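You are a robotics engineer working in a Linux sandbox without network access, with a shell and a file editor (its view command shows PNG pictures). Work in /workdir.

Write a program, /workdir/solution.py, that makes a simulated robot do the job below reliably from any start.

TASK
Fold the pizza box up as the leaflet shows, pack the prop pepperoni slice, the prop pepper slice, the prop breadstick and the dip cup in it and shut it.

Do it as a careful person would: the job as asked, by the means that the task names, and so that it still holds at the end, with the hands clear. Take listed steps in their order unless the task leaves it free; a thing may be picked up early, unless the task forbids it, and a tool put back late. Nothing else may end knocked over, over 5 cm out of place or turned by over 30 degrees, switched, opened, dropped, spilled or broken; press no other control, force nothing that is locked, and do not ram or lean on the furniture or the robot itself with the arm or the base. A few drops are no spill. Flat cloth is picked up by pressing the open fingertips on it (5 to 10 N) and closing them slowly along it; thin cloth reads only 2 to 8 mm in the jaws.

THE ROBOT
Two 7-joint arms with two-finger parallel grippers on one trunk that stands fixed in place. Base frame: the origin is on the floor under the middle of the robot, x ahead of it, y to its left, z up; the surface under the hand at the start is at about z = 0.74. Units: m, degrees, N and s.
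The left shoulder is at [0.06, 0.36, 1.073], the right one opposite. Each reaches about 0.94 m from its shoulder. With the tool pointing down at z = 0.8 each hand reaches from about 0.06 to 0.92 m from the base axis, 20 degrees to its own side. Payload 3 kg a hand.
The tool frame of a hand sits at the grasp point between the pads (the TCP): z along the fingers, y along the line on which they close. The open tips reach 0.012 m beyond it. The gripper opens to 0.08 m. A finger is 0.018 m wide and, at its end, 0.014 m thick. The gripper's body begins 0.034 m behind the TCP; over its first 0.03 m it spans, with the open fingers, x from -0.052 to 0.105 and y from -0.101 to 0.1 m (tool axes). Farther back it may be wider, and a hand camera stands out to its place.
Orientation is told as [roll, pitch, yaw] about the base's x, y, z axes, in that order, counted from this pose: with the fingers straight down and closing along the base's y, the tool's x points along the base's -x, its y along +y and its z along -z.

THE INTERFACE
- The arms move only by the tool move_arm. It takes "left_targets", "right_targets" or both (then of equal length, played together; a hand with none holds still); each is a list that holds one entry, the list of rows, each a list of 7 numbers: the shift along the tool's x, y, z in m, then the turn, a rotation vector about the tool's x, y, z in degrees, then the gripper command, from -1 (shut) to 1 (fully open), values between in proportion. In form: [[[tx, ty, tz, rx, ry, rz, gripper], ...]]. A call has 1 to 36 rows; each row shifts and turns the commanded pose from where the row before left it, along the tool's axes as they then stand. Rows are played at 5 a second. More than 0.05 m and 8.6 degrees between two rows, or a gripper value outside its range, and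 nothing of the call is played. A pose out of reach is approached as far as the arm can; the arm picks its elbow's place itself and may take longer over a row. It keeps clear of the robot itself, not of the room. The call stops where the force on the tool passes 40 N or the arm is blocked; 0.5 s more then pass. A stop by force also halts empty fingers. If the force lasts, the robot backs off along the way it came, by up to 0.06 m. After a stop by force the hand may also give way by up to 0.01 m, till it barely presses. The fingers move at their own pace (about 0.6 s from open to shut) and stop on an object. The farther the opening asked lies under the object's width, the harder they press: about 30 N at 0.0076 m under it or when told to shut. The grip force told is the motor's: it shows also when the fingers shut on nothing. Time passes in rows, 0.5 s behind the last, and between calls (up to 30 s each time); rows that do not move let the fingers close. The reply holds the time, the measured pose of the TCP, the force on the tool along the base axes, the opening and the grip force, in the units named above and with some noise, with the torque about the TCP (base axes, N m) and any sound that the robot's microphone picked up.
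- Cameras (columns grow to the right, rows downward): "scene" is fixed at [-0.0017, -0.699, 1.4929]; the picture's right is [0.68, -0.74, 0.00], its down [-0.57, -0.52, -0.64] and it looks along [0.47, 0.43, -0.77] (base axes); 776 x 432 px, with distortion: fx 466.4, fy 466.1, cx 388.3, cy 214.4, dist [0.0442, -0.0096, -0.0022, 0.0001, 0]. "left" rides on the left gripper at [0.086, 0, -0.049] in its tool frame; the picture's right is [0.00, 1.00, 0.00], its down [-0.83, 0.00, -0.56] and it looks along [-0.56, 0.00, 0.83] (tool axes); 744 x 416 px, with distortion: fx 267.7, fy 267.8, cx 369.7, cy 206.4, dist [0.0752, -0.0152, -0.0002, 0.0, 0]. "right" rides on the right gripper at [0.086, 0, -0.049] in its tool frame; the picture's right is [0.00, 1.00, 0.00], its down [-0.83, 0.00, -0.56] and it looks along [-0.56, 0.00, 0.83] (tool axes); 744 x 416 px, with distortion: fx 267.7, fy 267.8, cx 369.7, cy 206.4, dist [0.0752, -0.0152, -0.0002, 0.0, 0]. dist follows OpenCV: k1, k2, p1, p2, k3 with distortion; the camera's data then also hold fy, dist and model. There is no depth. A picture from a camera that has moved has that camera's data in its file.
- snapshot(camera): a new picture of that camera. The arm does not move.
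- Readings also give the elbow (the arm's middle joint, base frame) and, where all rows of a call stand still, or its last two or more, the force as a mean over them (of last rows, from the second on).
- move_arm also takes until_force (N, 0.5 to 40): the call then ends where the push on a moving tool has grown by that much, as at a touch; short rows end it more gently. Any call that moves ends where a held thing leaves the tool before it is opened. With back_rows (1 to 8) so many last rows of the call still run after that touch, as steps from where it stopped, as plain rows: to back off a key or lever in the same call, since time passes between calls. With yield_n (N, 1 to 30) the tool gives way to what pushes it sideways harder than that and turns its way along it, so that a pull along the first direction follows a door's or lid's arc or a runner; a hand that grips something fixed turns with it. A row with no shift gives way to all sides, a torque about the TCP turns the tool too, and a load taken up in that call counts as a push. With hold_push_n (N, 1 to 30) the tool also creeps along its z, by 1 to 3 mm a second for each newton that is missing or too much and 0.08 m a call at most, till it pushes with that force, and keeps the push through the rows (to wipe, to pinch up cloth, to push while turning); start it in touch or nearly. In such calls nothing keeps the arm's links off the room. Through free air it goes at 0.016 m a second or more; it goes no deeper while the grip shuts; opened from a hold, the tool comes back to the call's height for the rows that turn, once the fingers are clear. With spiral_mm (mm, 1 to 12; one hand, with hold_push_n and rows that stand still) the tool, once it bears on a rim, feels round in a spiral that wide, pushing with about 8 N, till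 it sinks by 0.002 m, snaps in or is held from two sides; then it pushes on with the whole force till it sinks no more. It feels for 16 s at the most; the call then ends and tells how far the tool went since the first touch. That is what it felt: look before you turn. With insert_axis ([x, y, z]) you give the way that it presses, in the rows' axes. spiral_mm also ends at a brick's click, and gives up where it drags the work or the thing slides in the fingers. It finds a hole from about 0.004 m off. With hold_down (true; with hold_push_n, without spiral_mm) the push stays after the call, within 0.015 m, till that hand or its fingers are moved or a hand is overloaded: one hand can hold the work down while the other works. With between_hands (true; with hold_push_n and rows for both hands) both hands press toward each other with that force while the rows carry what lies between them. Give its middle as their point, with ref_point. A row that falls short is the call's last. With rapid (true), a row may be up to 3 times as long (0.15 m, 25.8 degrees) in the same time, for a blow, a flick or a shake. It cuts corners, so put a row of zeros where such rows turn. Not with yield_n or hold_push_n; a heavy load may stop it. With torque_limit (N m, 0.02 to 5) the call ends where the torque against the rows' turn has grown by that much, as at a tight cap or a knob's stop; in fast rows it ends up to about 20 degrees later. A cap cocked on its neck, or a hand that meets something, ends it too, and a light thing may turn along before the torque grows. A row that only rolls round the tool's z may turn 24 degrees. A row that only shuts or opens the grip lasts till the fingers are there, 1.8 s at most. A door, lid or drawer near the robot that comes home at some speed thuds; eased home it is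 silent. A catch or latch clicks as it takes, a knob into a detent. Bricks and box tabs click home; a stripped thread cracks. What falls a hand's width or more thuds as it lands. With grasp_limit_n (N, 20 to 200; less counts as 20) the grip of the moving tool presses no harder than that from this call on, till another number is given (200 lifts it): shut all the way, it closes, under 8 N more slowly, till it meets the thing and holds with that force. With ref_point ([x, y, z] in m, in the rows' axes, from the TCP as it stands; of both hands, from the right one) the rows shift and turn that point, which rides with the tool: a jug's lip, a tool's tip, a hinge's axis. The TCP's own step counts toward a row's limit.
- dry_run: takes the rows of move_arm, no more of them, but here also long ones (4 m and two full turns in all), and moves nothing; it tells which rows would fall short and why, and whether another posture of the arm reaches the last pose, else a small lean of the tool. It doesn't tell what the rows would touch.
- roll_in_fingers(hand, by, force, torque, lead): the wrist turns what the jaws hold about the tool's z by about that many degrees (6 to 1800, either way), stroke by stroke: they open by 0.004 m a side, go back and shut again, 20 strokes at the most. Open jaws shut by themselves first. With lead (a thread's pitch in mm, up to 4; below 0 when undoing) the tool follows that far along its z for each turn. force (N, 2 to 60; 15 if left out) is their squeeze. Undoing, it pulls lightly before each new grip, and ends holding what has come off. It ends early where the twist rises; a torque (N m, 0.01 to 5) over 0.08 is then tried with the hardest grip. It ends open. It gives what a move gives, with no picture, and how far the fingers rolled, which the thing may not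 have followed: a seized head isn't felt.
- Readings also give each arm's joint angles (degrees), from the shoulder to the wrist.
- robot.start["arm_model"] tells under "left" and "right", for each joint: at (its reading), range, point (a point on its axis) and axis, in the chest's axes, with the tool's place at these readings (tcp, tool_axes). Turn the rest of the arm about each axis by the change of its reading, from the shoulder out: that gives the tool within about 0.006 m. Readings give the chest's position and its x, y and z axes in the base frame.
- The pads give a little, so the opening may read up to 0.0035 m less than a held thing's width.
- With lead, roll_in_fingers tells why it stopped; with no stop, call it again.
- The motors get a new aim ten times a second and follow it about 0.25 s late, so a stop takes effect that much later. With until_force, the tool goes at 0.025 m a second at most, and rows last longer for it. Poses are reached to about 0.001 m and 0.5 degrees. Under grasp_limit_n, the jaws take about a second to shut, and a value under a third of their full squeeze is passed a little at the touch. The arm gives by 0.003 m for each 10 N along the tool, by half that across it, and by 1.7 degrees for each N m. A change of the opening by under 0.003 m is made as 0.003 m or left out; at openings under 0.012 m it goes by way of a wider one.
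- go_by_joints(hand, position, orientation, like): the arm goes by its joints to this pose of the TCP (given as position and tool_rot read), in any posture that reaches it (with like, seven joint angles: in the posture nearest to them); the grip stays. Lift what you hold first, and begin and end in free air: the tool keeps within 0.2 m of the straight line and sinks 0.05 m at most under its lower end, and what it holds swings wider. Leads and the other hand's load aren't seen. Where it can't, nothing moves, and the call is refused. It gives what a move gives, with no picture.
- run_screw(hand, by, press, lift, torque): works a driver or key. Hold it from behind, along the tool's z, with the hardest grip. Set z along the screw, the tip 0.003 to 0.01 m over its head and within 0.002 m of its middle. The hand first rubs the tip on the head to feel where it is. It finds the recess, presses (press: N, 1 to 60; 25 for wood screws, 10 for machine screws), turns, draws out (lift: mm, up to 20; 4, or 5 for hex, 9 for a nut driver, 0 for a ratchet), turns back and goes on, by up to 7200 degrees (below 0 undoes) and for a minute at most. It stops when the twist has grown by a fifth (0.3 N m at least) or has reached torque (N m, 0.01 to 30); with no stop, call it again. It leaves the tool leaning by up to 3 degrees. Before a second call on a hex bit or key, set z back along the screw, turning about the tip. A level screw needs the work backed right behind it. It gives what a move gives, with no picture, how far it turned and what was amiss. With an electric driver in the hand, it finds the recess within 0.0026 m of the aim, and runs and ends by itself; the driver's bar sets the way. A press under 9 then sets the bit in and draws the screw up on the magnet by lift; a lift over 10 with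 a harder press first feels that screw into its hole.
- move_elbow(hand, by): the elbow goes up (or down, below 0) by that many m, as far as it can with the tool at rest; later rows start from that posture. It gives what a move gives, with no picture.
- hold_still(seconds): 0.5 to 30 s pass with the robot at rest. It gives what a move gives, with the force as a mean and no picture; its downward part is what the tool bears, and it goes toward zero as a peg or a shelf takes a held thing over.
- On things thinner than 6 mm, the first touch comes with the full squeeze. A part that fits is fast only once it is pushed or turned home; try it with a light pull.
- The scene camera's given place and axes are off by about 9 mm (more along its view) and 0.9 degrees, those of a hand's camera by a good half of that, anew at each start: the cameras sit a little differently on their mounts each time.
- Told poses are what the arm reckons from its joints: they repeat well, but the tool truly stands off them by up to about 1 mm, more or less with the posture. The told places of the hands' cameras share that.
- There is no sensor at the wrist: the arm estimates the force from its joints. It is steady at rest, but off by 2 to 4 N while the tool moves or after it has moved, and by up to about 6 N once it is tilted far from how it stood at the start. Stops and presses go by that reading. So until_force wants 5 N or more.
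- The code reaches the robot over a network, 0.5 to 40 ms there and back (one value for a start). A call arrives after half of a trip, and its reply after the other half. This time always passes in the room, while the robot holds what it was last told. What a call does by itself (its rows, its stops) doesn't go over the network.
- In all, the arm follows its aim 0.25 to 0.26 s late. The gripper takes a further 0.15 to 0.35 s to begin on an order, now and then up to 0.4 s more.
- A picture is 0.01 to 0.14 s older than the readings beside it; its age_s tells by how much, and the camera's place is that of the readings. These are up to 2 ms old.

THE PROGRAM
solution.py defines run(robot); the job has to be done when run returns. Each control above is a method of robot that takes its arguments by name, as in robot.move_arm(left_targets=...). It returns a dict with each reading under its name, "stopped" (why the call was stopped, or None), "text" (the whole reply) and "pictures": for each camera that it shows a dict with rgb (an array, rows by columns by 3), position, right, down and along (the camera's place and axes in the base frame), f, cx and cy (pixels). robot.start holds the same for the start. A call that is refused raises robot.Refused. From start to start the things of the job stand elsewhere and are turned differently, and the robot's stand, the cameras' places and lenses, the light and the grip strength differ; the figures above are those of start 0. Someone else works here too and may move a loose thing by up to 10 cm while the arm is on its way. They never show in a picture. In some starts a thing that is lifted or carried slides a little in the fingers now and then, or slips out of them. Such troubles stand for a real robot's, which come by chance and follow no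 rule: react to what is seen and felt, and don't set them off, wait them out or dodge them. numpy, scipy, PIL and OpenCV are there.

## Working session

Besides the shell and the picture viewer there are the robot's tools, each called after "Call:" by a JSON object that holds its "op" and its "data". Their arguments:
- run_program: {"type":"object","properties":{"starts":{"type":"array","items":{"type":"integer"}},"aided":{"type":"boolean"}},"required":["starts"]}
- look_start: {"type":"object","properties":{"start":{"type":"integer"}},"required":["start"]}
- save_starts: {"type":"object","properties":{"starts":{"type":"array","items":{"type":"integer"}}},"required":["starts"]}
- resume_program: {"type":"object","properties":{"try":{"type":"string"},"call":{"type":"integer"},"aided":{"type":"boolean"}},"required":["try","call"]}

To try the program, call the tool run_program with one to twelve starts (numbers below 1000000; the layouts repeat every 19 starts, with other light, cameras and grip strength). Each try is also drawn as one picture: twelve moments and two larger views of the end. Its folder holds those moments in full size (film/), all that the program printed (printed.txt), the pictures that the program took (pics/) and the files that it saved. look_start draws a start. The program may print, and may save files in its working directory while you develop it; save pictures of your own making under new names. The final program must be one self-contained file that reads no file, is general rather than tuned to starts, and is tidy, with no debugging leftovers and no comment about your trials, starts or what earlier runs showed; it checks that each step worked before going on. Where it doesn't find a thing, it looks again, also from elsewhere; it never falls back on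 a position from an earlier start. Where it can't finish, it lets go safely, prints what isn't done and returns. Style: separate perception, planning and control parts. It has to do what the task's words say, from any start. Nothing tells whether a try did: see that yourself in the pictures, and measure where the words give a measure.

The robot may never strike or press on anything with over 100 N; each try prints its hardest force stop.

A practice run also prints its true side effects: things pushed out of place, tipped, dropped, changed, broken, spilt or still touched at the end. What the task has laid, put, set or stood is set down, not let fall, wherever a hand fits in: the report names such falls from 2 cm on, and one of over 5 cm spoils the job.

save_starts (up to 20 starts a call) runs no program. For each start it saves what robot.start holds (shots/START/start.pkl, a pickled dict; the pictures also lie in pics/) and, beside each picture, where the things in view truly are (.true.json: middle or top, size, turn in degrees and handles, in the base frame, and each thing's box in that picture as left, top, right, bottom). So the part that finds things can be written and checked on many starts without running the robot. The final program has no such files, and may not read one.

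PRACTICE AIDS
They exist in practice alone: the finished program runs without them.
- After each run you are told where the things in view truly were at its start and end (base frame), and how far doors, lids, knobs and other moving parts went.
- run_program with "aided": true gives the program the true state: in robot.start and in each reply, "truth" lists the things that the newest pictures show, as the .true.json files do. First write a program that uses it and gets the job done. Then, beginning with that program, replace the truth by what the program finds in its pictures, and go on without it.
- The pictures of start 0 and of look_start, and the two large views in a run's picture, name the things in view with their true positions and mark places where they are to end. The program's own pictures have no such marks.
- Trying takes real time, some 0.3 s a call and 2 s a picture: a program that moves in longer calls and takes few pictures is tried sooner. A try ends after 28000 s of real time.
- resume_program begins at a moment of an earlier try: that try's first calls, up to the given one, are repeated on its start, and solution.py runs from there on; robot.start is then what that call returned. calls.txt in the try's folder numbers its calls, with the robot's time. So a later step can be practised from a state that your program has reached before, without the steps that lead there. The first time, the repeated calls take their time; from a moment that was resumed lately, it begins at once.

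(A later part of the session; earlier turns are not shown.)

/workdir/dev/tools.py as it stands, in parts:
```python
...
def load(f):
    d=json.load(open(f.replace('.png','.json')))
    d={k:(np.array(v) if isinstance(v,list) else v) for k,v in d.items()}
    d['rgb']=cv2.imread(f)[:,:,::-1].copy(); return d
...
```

Call:
{"op": "run_program", "data": {"starts": [4], "aided": true}}

```text
start 4: the program ran to its end; ended at 70 s after 38 calls; force stops 2, the hardest at 40 N; side effects: none; picture: runs/015_start4/film.png
truly, at the start (base frame, m): pizza box middle [0.577, -0.093, 0.741], turned 178.0 degrees; prop pepperoni slice middle [0.571, 0.389, 0.751], turned 32.0 degrees; pizza box inside top [0.577, -0.095, 0.743], turned 178.0 degrees; prop pepper slice middle [0.692, 0.187, 0.751], turned -151.0 degrees; prop breadstick middle [0.502, 0.203, 0.751], turned -101.0 degrees; dip cup middle [0.365, 0.243, 0.753], turned 131.0 degrees; pizza box right side middle [0.46, -0.09, 0.741], turned to 0.0 degrees (shut 90.0, open 0.0); pizza box right back ear middle [0.457, -0.211, 0.741], turned to 0.0 degrees (shut 90.0, open 0.0); pizza box back wall middle [0.574, -0.215, 0.741], turned to -0.0 degrees (shut 90.0, open 0.0); pizza box right front ear middle [0.463, 0.033, 0.741], turned to -0.0 degrees (shut 90.0, open 0.0); pizza box front wall middle [0.58, 0.029, 0.741], turned to -0.0 degrees (shut 90.0, open 0.0); pizza box right lid wing middle [0.463, -0.333, 0.741], turned to 0.0 degrees (shut 90.0, open 0.0); pizza box left side middle [0.694, -0.096, 0.741], turned to 0.0 degrees (shut 90.0, open 0.0); pizza box lid middle [0.57, -0.332, 0.741], turned to 0.0 degrees (shut 90.0, open 0.0); pizza box left back ear middle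 [0.691, -0.218, 0.741], turned to 0.0 degrees (shut 90.0, open 0.0); pizza box wall top middle [0.581, 0.058, 0.741], turned to -0.0 degrees (shut 90.0, open 0.0)
truly, at the end (base frame, m): pizza box middle [0.541, -0.102, 0.741], turned -179.0 degrees; prop pepperoni slice middle [0.571, 0.389, 0.751], turned 32.0 degrees; prop pepper slice middle [0.692, 0.187, 0.751], turned -151.0 degrees; prop breadstick middle [0.502, 0.203, 0.751], turned -101.0 degrees; pizza box lid flap middle [0.548, -0.454, 0.741], turned to 0.0 degrees (shut 90.0, open 0.0); pizza box wall top middle [0.539, 0.049, 0.742], turned to 0.0 degrees (shut 90.0, open 0.0); pizza box inner wall middle [0.538, 0.077, 0.742], turned to -0.0 degrees (shut 90.0, open 0.0); pizza box front wall middle [0.539, 0.02, 0.742], turned to 0.0 degrees (shut 90.0, open 0.0); pizza box right front ear middle [0.422, 0.018, 0.742], turned to 0.0 degrees (shut 90.0, open 0.0); pizza box right lid wing middle [0.439, -0.347, 0.742], turned to 0.1 degrees (shut 90.0, open 0.0); pizza box lid middle [0.546, -0.341, 0.742], turned to -0.0 degrees (shut 90.0, open 0.0); pizza box left front ear middle [0.656, 0.022, 0.742], turned to 0.0 degrees (shut 90.0, open 0.0); pizza box left lid wing middle [0.653, -0.343, 0.742], turned to 0.1 degrees (shut 90.0, open 0.0); pizza box left side middle [0.659, -0.1, 0.742], turned to 0.1 degrees (shut 90.0, open 0.0); blue sleeve middle [0.238, -0.858, 0.783], turned -90.0 degrees; pizza box back wall middle [0.544, -0.224, 0.741], turned to 0.0 degrees (shut 90.0, open 0.0)
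truly, parts that move: pizza box right side turns from 90 (shut) to 0 (open) degrees: 0 at the start, 0 to 0.1 on the way, 0.1 at the end; pizza box right back ear turns from 90 (shut) to 0 (open) degrees: 0 at the start, 0 to 0.1 on the way, 0.1 at the end; pizza box back wall turns from 90 (shut) to 0 (open) degrees: -0 at the start, -0 to -0 on the way, 0 at the end; pizza box right front ear turns from 90 (shut) to 0 (open) degrees: -0 at the start, -0 to -0 on the way, 0 at the end; pizza box front wall turns from 90 (shut) to 0 (open) degrees: -0 at the start, -0 to 0.1 on the way, 0 at the end; pizza box right lid wing turns from 90 (shut) to 0 (open) degrees: 0 at the start, 0 to 0.1 on the way, 0.1 at the end; pizza box left side turns from 90 (shut) to 0 (open) degrees: 0 at the start, 0 to 0.1 on the way, 0.1 at the end; pizza box lid turns from 90 (shut) to 0 (open) degrees: 0 at the start, 0 to 0 on the way, -0 at the end
press          t=7 l tip=[ 1.2 -0.2  3.6] F=[-4.   3.9 12.5] w=80.0
drag           t=10 l tip=[-67.4 -20.    3.6] F=[ 2.8  2.7 12.8] w=79.8
  STATE :  | box [-35.7 -12.    1. ] yaw -180.0 tilt 0
turn           t=12 l tip=[-69.5 -21.9   3.7] F=[-3.  -1.7 11.7] w=79.8
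  STATE :  | box [-34.7 -10.    1. ] yaw 179.0 tilt 0
turn           t=14 l tip=[-68.5 -20.9   3.8] F=[ 1.5  1.3 11.2] w=80.0
  STATE :  | box [-34.7 -10.    1. ] yaw -179.0 tilt 0
  STATE :  | box [-35.7 -10.    1. ] yaw -179.0 tilt 0
0 (1, 0) 0     t=22 r tip=[-0.4 -0.3  0. ] F=[-1.3  0.8  0.9] w=0.0
       tq [-0.12, -0.12, -0.22]
0 (-1, 0) 30   t=27 r tip=[-0.2  0.4  4.2] F=[0.9 1.2 1.2] w=0.0
       tq [-0.24, 0.11, -0.25]
   !! right stops so far: 1, the hardest at 40 N
   !! right stops so far: 1, the hardest at 40 N
0 (-1, 0) 45   t=33 r tip=[-0.4  0.  23.1] F=[0.8 0.7 0.9] w=0.0
       tq [-0.18, -0.06, -0.16]
   !! right stops so far: 1, the hardest at 40 N
   !! right stops so far: 1, the hardest at 40 N
0 (0, -1) 35   t=39 r tip=[ 0.4 -1.1 14. ] F=[-1.6 -0.1 -0.5] w=0.0
       tq [0.15, -0.09, 0.15]
   !! right stops so far: 1, the hardest at 40 N
   !! right stops so far: 1, the hardest at 40 N
0 (0, -1) 50   t=44 r tip=[-0.1 -0.1 42. ] F=[0.5 0.1 0.8] w=0.0
       tq [-0.03, 0.09, 0.27]
   !! right stops so far: 1, the hardest at 40 N
   !! right stops so far: 1, the hardest at 40 N
0 (0, 1) 35    t=50 r tip=[-0.2  0.7 14.2] F=[-0.9 -1.9  1. ] w=0.0
       tq [-0.12, -0.12, -0.11]
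   !! right stops so far: 2, the hardest at 40 N
   !! right stops so far: 2, the hardest at 40 N
90 (0, 1) 45   t=59 r tip=[  0.2 -39.4   5.7] F=[-1.  -0.9  1.6] w=0.0
       tq [-0.33, -0.01, 0.0]
   !! right stops so far: 2, the hardest at 40 N
   !! right stops so far: 2, the hardest at 40 N
90 (0, 1) 60   t=65 r tip=[  0.1 -41.   15.9] F=[-1.1 -0.8  1.1] w=0.0
       tq [-0.26, -0.04, 0.11]
   !! right stops so far: 2, the hardest at 40 N
   !! right stops so far: 2, the hardest at 40 N
90 (0, 1) 75   t=70 r tip=[ -0.  -39.7  34.7] F=[-1.6 -1.8  1.3] w=0.0
       tq [-0.54, 0.05, 0.09]
```

```bash
cd /workdir; ls; cat dev/base.py; cat dev/tools.py; cat dev/e1.py; ls runs
```

```text
dev
pics
runs
shots
solution.py
start0
v
import numpy as np, cv2, pickle, json
from scipy.spatial.transform import Rotation as Rot
np.set_printoptions(precision=4, suppress=True, linewidth=200)
R0 = np.diag([-1., 1., -1.])
def rpy2R(a): return Rot.from_euler('xyz', a, degrees=True).as_matrix() @ R0
def R2rpy(R): return Rot.from_matrix(R @ R0.T).as_euler('xyz', degrees=True)
def unit(v): v=np.asarray(v,float); return v/np.linalg.norm(v)
def rot(axis, deg): return Rot.from_rotvec(unit(axis)*np.radians(deg)).as_matrix()
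X,Y,Z=np.eye(3)
def sind(a): return np.sin(np.radians(a))
def cosd(a): return np.cos(np.radians(a))
class Arms:
    def __init__(s, robot):
        s.r=robot; s.last=robot.start; s.grip={}
        s.cmd={}; s.verbose=True
        if 'left_position' not in s.last: s.last=robot.hold_still(seconds=0.5)
        for h in ('left','right'):
            s.cmd[h]=s.pose(h); w=s.last[h+'_gripper_width']; s.grip[h]=-1 if w<0.005 else min(1,w/0.04-1)
    def pose(s,h): return np.array(s.last[h+'_position']), rpy2R(s.last[h+'_tool_rot'])
    def rows(s,h,wps,step=0.04,turn=8.):
        p,R=s.cmd[h]; g=s.grip[h]; out=[]
        for wp in wps:
            q,Q=wp[0],wp[1]; g=wp[2] if len(wp)>2 and wp[2] is not None else g
            q=p if q is None else np.asarray(q,float); Q=R if Q is None else Q
            rv=Rot.from_matrix(R.T@Q).as_rotvec()
            n=max(1,int(np.ceil(max(np.linalg.norm(q-p)/step,np.degrees(np.linalg.norm(rv))/turn)-1e-9)))
            d=(q-p)/n; dR=Rot.from_rotvec(rv/n).as_matrix()
            for i in range(n):
                out.append([*(R.T@d),*np.degrees(rv/n),g]); R=R@dR
            p,R=q,Q
        return [[float(x) for x in r] for r in out],(p,R),g
    def extra(s):
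        return ' | '.join(l for l in s.last['text'].split('\n') if not l.startswith(('left_','right_','clock','chest','right joints','left joints')))
    def move(s,h,wps,step=0.04,turn=8.,**kw):
        rows,end,g=s.rows(h,wps,step,turn)
        for i in range(0,len(rows),36):
            s.last=s.r.move_arm(**{h+'_targets':[rows[i:i+36]]},**kw)
            if s.extra() and "until_force" not in kw: print('   !!',h,s.extra())
            if s.last['stopped']: break
        s.grip[h]=g
        p,R=s.pose(h)
        off=np.linalg.norm(p-end[0]); ang=np.degrees(np.linalg.norm(Rot.from_matrix(R.T@end[1]).as_rotvec()))
        if s.last['stopped'] or off>0.006 or ang>3 or 'hold_push_n' in kw:
            if 'hold_push_n' not in kw and 'until_force' not in kw: print('   !! off',h,(p-end[0])*1000,ang)
            s.cmd[h]=(p,R)
        else: s.cmd[h]=end
        return s.last
    def snap(s,c):
        return s.r.snapshot(camera=c)
def lookR(cam_pos, target, up):
    a=unit(np.asarray(target,float)-cam_pos); d=-(np.asarray(up,float)); d=unit(d-a*(d@a)); r=np.cross(d,a)
    C=np.c_[r,d,a]
    T=np.c_[[0,1,0],unit([-0.8265,0,-0.563]),unit([-0.563,0,0.8265])]
    R=C@T.T
    return np.asarray(cam_pos)-R@np.array([0.086,0,-0.049]),R
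SH={'left side':'FarS','right side':'NearS','left front ear':'FarFE','right front ear':'NearFE','left back ear':'FarBE','right back ear':'NearBE','front wall':'Front','wall top':'Top','inner wall':'Inner','back wall':'Back','lid':'Lid','left lid wing':'FarW','right lid wing':'NearW','lid flap':'Flap'}
class Dev(Arms):
    """box-frame helper, mm"""
    def frame(s,c,yaw): s.c=np.array([c[0],c[1],0.74]); s.B=rot(Z,yaw-180)
    def P(s,u,v,z): return s.c+s.B@np.array([u,v,z])/1000
    def O(s,yaw=0,lean=None,deg=0):
        R=rot(Z,yaw)@R0
        if lean is not None and deg: R=rot(np.cross(Z,[lean[0],lean[1],0]),deg)@R
        return s.B@R
    def at(s,p,R,g=None,off=(0,0,12)):
        return (s.P(*p)-R@np.array(off)/1000,R,g)
    def rep(s,h,tag='',off=(0,0,12)):
        p,R=s.pose(h); q=s.B.T@(p+R@np.array(off)/1000-s.c)*1000
        print(f"{tag:14s} t={s.last['clock']:.0f} {h[0]} tip={np.round(q,1)} F={np.round(s.B.T@np.array(s.last[h+'_force']),1)} w={s.last[h+'_gripper_width']*1000:.1f}")
        return q
    def state(s,tag='',cams=('scene',),update=False):
        th={}
        for c in cams:
            for t in s.snap(c).get('truth',[]): th[t['name']]=t
        out=' '.join(f"{SH[n[10:]]}={t['now']:.0f}" for n,t in th.items() if n[10:] in SH and abs(t['now'])>0.5)
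        b=th.get('pizza box')
        if b:
            out+=f" | box {np.round(s.B.T@(np.array(b['centre'])-s.c)*1000,1)} yaw {b['yaw']} tilt {b['tilt']}"
            if update: s.frame(b['centre'],b['yaw'])
        print(f'  STATE {tag}: {out}')
        return th
import json,cv2,glob,numpy as np,sys
sys.path.insert(0,'/workdir/dev')
from base import *
def load(f):
    d=json.load(open(f.replace('.png','.json')))
    d={k:(np.array(v) if isinstance(v,list) else v) for k,v in d.items()}
    d['rgb']=cv2.imread(f)[:,:,::-1].copy(); return d
def proj(c,P):
    Q=(np.asarray(P,float)-c['position'])@np.c_[c['right'],c['down'],c['along']]
    x=Q[...,0]/Q[...,2]; y=Q[...,1]/Q[...,2]; k1,k2,p1,p2,k3=c['dist']; r=x*x+y*y
    s=1+k1*r+k2*r*r+k3*r**3
    u=c['f']*(x*s+2*p1*x*y+p2*(r+2*x*x))+c['cx']; v=c['fy']*(y*s+p1*(r+2*y*y)+2*p2*x*y)+c['cy']
    bad=(Q[...,2]<0.01)|(r>4)
    return np.stack([np.where(bad,-1e4,u),np.where(bad,-1e4,v)],-1)
def run(robot):
    A=Dev(robot); A.frame([0.577,-0.093],178.35)
    Rl=A.O(-90)
    A.move('right',[A.at((-100,-300,250),A.O(0),-1)])
    A.move('left',[A.at((0,0,150),Rl,1),A.at((0,0,10),Rl)])
    A.move('left',[A.at((0,0,-1),Rl),(None,None)],step=0.004); A.rep('left','press')
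    A.move('left',[A.at((-70,-20,-1),Rl),(None,None)],step=0.01); A.rep('left','drag'); A.state()
    A.move('left',[A.at((-70,-20,-1),A.O(-110)),(None,None)],turn=3); A.rep('left','turn'); A.state()
    A.move('left',[A.at((-70,-20,-1),A.O(-88)),(None,None)],turn=3); A.rep('left','turn'); A.state()
    A.move('left',[A.at((-70,-20,20),A.O(-88)),A.at((-70,150,250),A.O(-88))]); A.state()
    A.frame([0.5,-0.6],180)
    for yaw,lean,deg in [(0,(1,0),0),(0,(-1,0),30),(0,(-1,0),45),(0,(0,-1),35),(0,(0,-1),50),(0,(0,1),35),(90,(0,1),45),(90,(0,1),60),(90,(0,1),75)]:
        R=A.O(yaw,lean,deg); at=(0,-40,0) if yaw else (0,0,0)
        A.move('right',[(A.pose('right')[0]+[0,0,0.06],None)])
        A.move('right',[A.at((at[0],at[1],150),R),A.at((at[0],at[1],90 if deg>40 else 35),R)])
        A.move('right',[A.at((at[0],at[1],-5),R)],step=0.005,until_force=7)
        A.rep('right',f'{yaw} {lean} {deg}'); print('       tq',A.last['right_torque'])
002_start0
003_start4
004_start4
005_start4
006_start4
007_start4
008_start4
009_start4
010_start4
011_start4
012_start4
013_start4
014_start4
015_start4
```

View /workdir/start0/pics/000_scene.png

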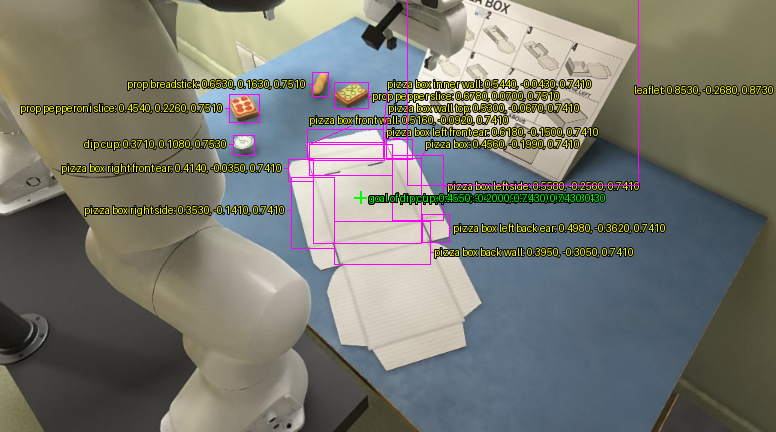

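```bash
cd /workdir; ls runs/002_start0/pics v | head -80; python -c "
import json
d=json.load(open('shots/4/pics/'+sorted(__import__('os').listdir('shots/4/pics'))[-1]))
print(d if isinstance(d,list) else d.keys())
"; ls shots/4/pics; cat shots/4/pics/*scene*.true.json | head -c 6000
```

```text
runs/002_start0/pics:
000_left.json
000_left.png
000_right.json
000_right.png
000_scene.json
000_scene.png
002_right.json
002_right.png
004_right.json
004_right.png
007_right.json
007_right.png
009_right.json
009_right.png
011_right.json
011_right.png

v:
a.png
l0.png
l1.png
m0.png
m1.png
m2.png
dict_keys(['time_s', 'things'])
000_left.json
000_left.png
000_left.true.json
000_right.json
000_right.png
000_right.true.json
000_scene.json
000_scene.png
000_scene.true.json
{"time_s": 0.0, "things": [{"name": "pizza box", "centre": [0.577, -0.093, 0.741], "size": [0.183, 0.193, 0.003], "yaw": 178.0, "tilt": 0, "foot_top_z": [0.74, 0.743], "box": [358, 188, 453, 266]}, {"name": "prop pepperoni slice", "centre": [0.571, 0.389, 0.751], "size": [0.055, 0.074, 0.022], "yaw": 32.0, "tilt": 0, "foot_top_z": [0.74, 0.762]}, {"name": "pizza box inside", "top": [0.577, -0.095, 0.743], "size": [0.156, 0.156], "yaw": 178.0}, {"name": "prop pepper slice", "centre": [0.692, 0.187, 0.751], "size": [0.055, 0.074, 0.022], "yaw": -151.0, "tilt": 0, "foot_top_z": [0.74, 0.762], "box": [396, 127, 426, 151]}, {"name": "prop breadstick", "centre": [0.502, 0.203, 0.751], "size": [0.026, 0.09, 0.022], "yaw": -101.0, "tilt": 0, "foot_top_z": [0.74, 0.761], "box": [333, 144, 356, 155]}, {"name": "dip cup", "centre": [0.365, 0.243, 0.753], "size": [0.046, 0.046, 0.026], "yaw": 131.0, "tilt": 0, "foot_top_z": [0.74, 0.766], "box": [285, 141, 302, 158]}, {"name": "pizza box right side", "centre": [0.46, -0.09, 0.741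], "moves": "turns", "axis": [0.03, 1.0, 0.0], "pivot": [0.485, -0.09, 0.741], "now": 0.0, "shut_open": [90.0, 0.0], "box": [339, 204, 377, 270]}, {"name": "pizza box right back ear", "centre": [0.457, -0.211, 0.741], "handles": [[0.46, -0.233, 0.741]], "moves": "turns", "axis": [-1.0, 0.03, 0.0], "pivot": [0.457, -0.183, 0.741], "now": 0.0, "shut_open": [90.0, 0.0], "box": [356, 264, 383, 291]}, {"name": "pizza box back wall", "centre": [0.574, -0.215, 0.741], "moves": "turns", "axis": [-1.0, 0.03, 0.0], "pivot": [0.574, -0.189, 0.741], "now": -0.0, "shut_open": [90.0, 0.0], "box": [378, 246, 461, 285]}, {"name": "pizza box right front ear", "centre": [0.463, 0.033, 0.741], "handles": [[0.468, 0.055, 0.741]], "moves": "turns", "axis": [1.0, -0.03, 0.0], "pivot": [0.462, 0.004, 0.741], "now": -0.0, "shut_open": [90.0, 0.0], "box": [337, 188, 357, 209]}, {"name": "pizza box front wall", "centre": [0.58, 0.029, 0.741], "moves": "turns", "axis": [1.0, -0.03, 0.0], "pivot": [0.58, 0.004, 0.741], "now": -0.0, "shut_open": [90.0, 0.0], "box": [353, 174, 427, 203]}, {"name": "pizza box right lid wing", "centre": [0.463, -0.333, 0.741], "handles": [[0.448, -0.344, 0.741]], "moves": "turns", "axis": [0.03, 1.0, 0.0], "pivot": [0.483, -0.33, 0.741], "now": 0.0, "shut_open": [90.0, 0.0], "box": [372, 287, 409, 360]}, {"name": "pizza box left side", "centre": [0.694, -0.096, 0.741], "moves": "turns", "axis": [-0.03, -1.0, 0.0], "pivot": [0.668, -0.095, 0.741], "now": 0.0, "shut_open": [90.0, 0.0], "box": [427, 185, 474, 246]}, {"name": "pizza box lid", "centre": [0.57, -0.332, 0.741], "moves": "turns", "axis": [-1.0, 0.03, 0.0], "pivot": [0.573, -0.24, 0.741], "now": 0.0, "shut_open": [90.0, 0.0], "box": [385, 265, 494, 364]}, {"name": "pizza box left back ear", "centre": [0.691, -0.218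, 0.741], "handles": [[0.68, -0.239, 0.741]], "moves": "turns", "axis": [-1.0, 0.03, 0.0], "pivot": [0.692, -0.189, 0.741], "now": 0.0, "shut_open": [90.0, 0.0], "box": [454, 240, 479, 266]}, {"name": "pizza box wall top", "centre": [0.581, 0.058, 0.741], "moves": "turns", "axis": [1.0, -0.03, 0.0], "pivot": [0.581, 0.055, 0.741], "now": -0.0, "shut_open": [90.0, 0.0], "box": [355, 173, 420, 189]}]}
```

View /workdir/v/l0.png

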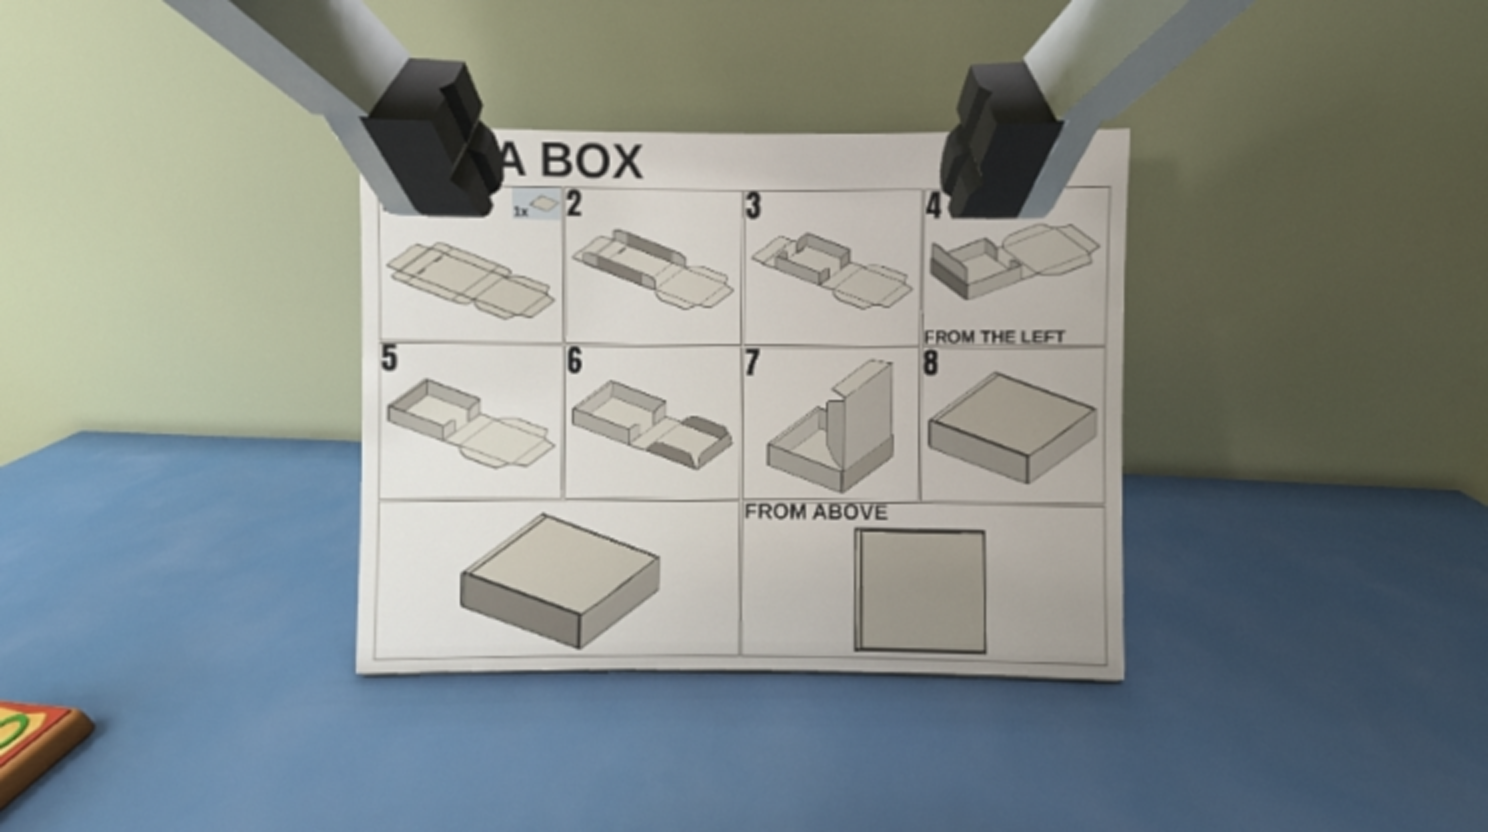

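View /workdir/v/l1.png

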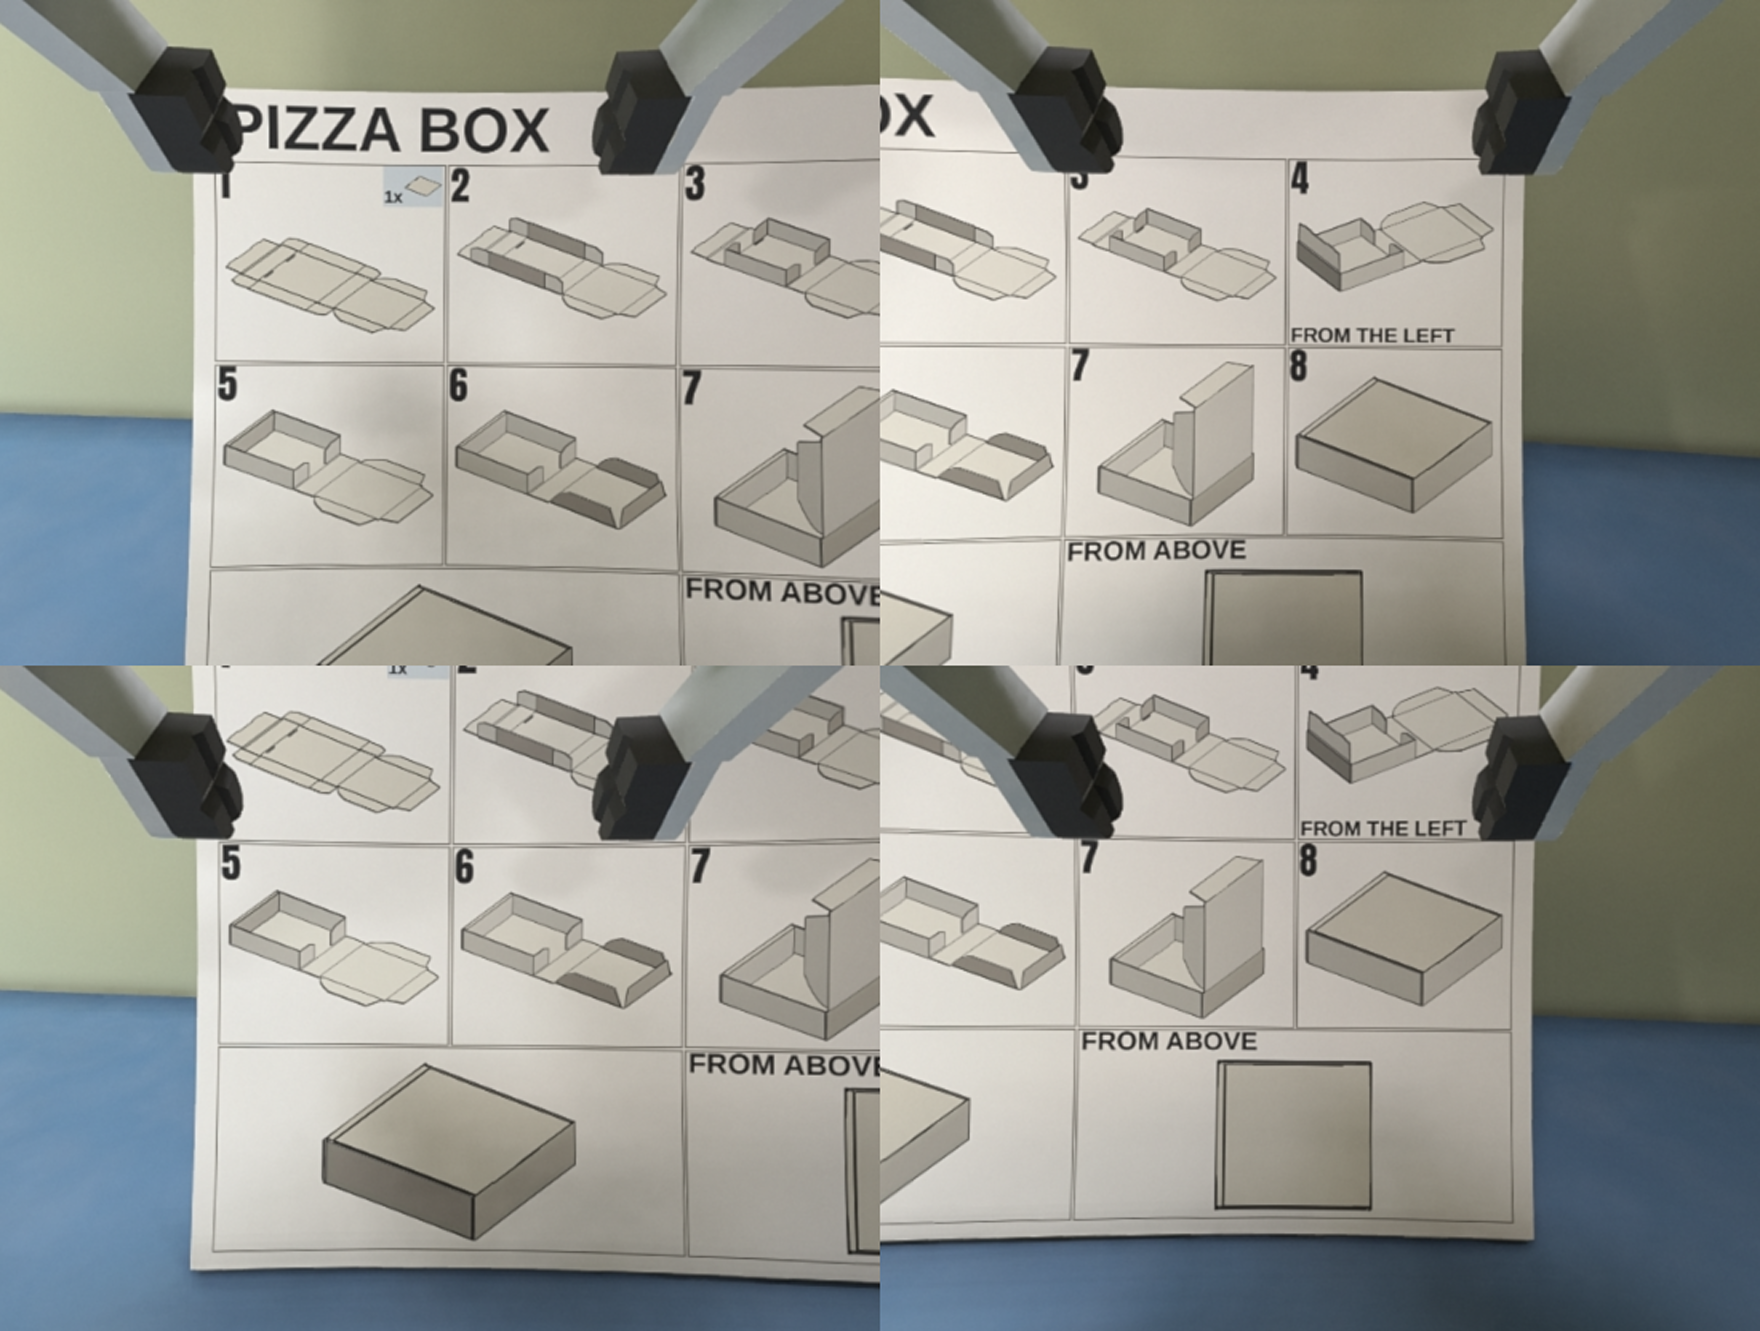

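```bash
cd /workdir; python - <<'E'
import json,glob
seen={}
for f in glob.glob('shots/*/pics/*.true.json'):
    for t in json.load(open(f))['things']:
        if t['name'] not in seen: seen[t['name']]=t
for n,t in seen.items(): print(n,{k:v for k,v in t.items() if k not in('name','box')})
E
cat dev/tab.py | head -40
```

```text
pizza box {'centre': [0.643, -0.117, 0.741], 'size': [0.183, 0.193, 0.003], 'yaw': 150.0, 'tilt': 0, 'foot_top_z': [0.74, 0.743]}
prop pepperoni slice {'centre': [0.478, 0.217, 0.751], 'size': [0.055, 0.074, 0.022], 'yaw': 111.0, 'tilt': 0, 'foot_top_z': [0.74, 0.762]}
pizza box inside {'top': [0.643, -0.119, 0.743], 'size': [0.156, 0.156], 'yaw': 150.0}
prop pepper slice {'centre': [0.646, 0.308, 0.751], 'size': [0.055, 0.074, 0.022], 'yaw': 128.0, 'tilt': 0, 'foot_top_z': [0.74, 0.762]}
prop breadstick {'centre': [0.779, 0.35, 0.751], 'size': [0.026, 0.09, 0.022], 'yaw': -109.0, 'tilt': 0, 'foot_top_z': [0.74, 0.761]}
dip cup {'centre': [0.541, 0.36, 0.753], 'size': [0.046, 0.046, 0.026], 'yaw': -30.0, 'tilt': 0, 'foot_top_z': [0.74, 0.766]}
pizza box right back ear {'centre': [0.481, -0.164, 0.741], 'handles': [[0.474, -0.185, 0.741]], 'moves': 'turns', 'axis': [-0.86, 0.5, 0.0], 'pivot': [0.495, -0.139, 0.741], 'now': 0.0, 'shut_open': [90.0, 0.0]}
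pizza box right side {'centre': [0.542, -0.058, 0.741], 'moves': 'turns', 'axis': [0.5, 0.86, 0.0], 'pivot': [0.564, -0.071, 0.741], 'now': 0.0, 'shut_open': [90.0, 0.0]}
pizza box back wall {'centre': [0.582, -0.223, 0.741], 'moves': 'turns', 'axis': [-0.86, 0.5, 0.0], 'pivot': [0.595, -0.201, 0.741], 'now': -0.0, 'shut_open': [90.0, 0.0]}
pizza box right lid wing {'centre': [0.429, -0.273, 0.741], 'handles': [[0.41, -0.276, 0.741]], 'moves': 'turns', 'axis': [0.5, 0.86, 0.0], 'pivot': [0.448, -0.28, 0.741], 'now': 0.0, 'shut_open': [90.0, 0.0]}
pizza box lid {'centre': [0.523, -0.324, 0.741], 'moves': 'turns', 'axis': [-0.86, 0.5, 0.0], 'pivot': [0.569, -0.245, 0.741], 'now': 0.0, 'shut_open': [90.0, 0.0]}
pizza box right front ear {'centre': [0.604, 0.048, 0.741], 'handles': [[0.619, 0.065, 0.741]], 'moves': 'turns', 'axis': [0.86, -0.5, 0.0], 'pivot': [0.589, 0.023, 0.741], 'now': -0.0, 'shut_open': [90.0, 0.0]}
pizza box left back ear {'centre': [0.683, -0.281, 0.741], 'handles': [[0.664, -0.295, 0.741]], 'moves': 'turns', 'axis': [-0.86, 0.5, 0.0], 'pivot': [0.698, -0.257, 0.741], 'now': 0.0, 'shut_open': [90.0, 0.0]}
pizza box left side {'centre': [0.745, -0.176, 0.741], 'moves': 'turns', 'axis': [-0.5, -0.86, 0.0], 'pivot': [0.723, -0.163, 0.741], 'now': 0.0, 'shut_open': [90.0, 0.0]}
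pizza box front wall {'centre': [0.705, -0.011, 0.741], 'moves': 'turns', 'axis': [0.86, -0.5, 0.0], 'pivot': [0.692, -0.034, 0.741], 'now': -0.0, 'shut_open': [90.0, 0.0]}
pizza box left lid wing {'centre': [0.614, -0.381, 0.741], 'handles': [[0.621, -0.398, 0.741]], 'moves': 'turns', 'axis': [-0.5, -0.86, 0.0], 'pivot': [0.598, -0.368, 0.741], 'now': 0.0, 'shut_open': [90.0, 0.0]}
pizza box inner wall {'centre': [0.546, 0.024, 0.741], 'handles': [[0.536, 0.038, 0.741]], 'moves': 'turns', 'axis': [0.83, 0.56, 0.0], 'pivot': [0.56, 0.003, 0.741], 'now': 0.0, 'shut_open': [90.0, 0.0]}
pizza box wall top {'centre': [0.561, 0.001, 0.741], 'moves': 'turns', 'axis': [0.83, 0.56, 0.0], 'pivot': [0.563, -0.002, 0.741], 'now': 0.0, 'shut_open': [90.0, 0.0]}
pizza box left front ear {'centre': [0.675, 0.042, 0.741], 'handles': [[0.653, 0.055, 0.741]], 'moves': 'turns', 'axis': [0.83, 0.56, 0.0], 'pivot': [0.691, 0.018, 0.741], 'now': -0.0, 'shut_open': [90.0, 0.0]}
leaflet {'centre': [0.853, -0.268, 0.873], 'size': [0.42, 0.193, 0.265], 'yaw': -86.0, 'tilt': 0, 'foot_top_z': [0.74, 1.005]}
from tools import *
import pickle
tiles=[]
for i in range(19):
    s=pickle.load(open(f'/workdir/shots/{i}/start.pkl','rb'))
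    xs=np.arange(1.25,0.1,-0.005); ys=np.arange(0.7,-1.0,-0.005)
    Yg,Xg=np.meshgrid(ys,xs); P=np.stack([Xg,Yg,0*Xg+0.74],-1)
    c=s['pictures']['scene']; m=proj(c,P).astype(np.float32)
    im=cv2.remap(c['rgb'][:,:,::-1].copy(),m[...,0],m[...,1],cv2.INTER_LINEAR)
    for x in np.arange(0.2,1.21,0.2): cv2.line(im,(0,int((1.25-x)/0.005)),(340,int((1.25-x)/0.005)),(0,0,255) if abs(x-0.6)<0.01 else (0,200,200),1)
    for y in np.arange(-0.8,0.61,0.2): cv2.line(im,(int((0.7-y)/0.005),0),(int((0.7-y)/0.005),230),(0,0,255) if abs(y)<0.01 else (0,200,200),1)
    cv2.putText(im,str(i),(5,20),0,0.7,(0,0,255),2)
    tiles.append(im)
tiles.append(0*tiles[0])
cv2.imwrite('/workdir/v/a.png',np.vstack([np.hstack(tiles[j:j+4]) for j in range(0,20,4)]))
```

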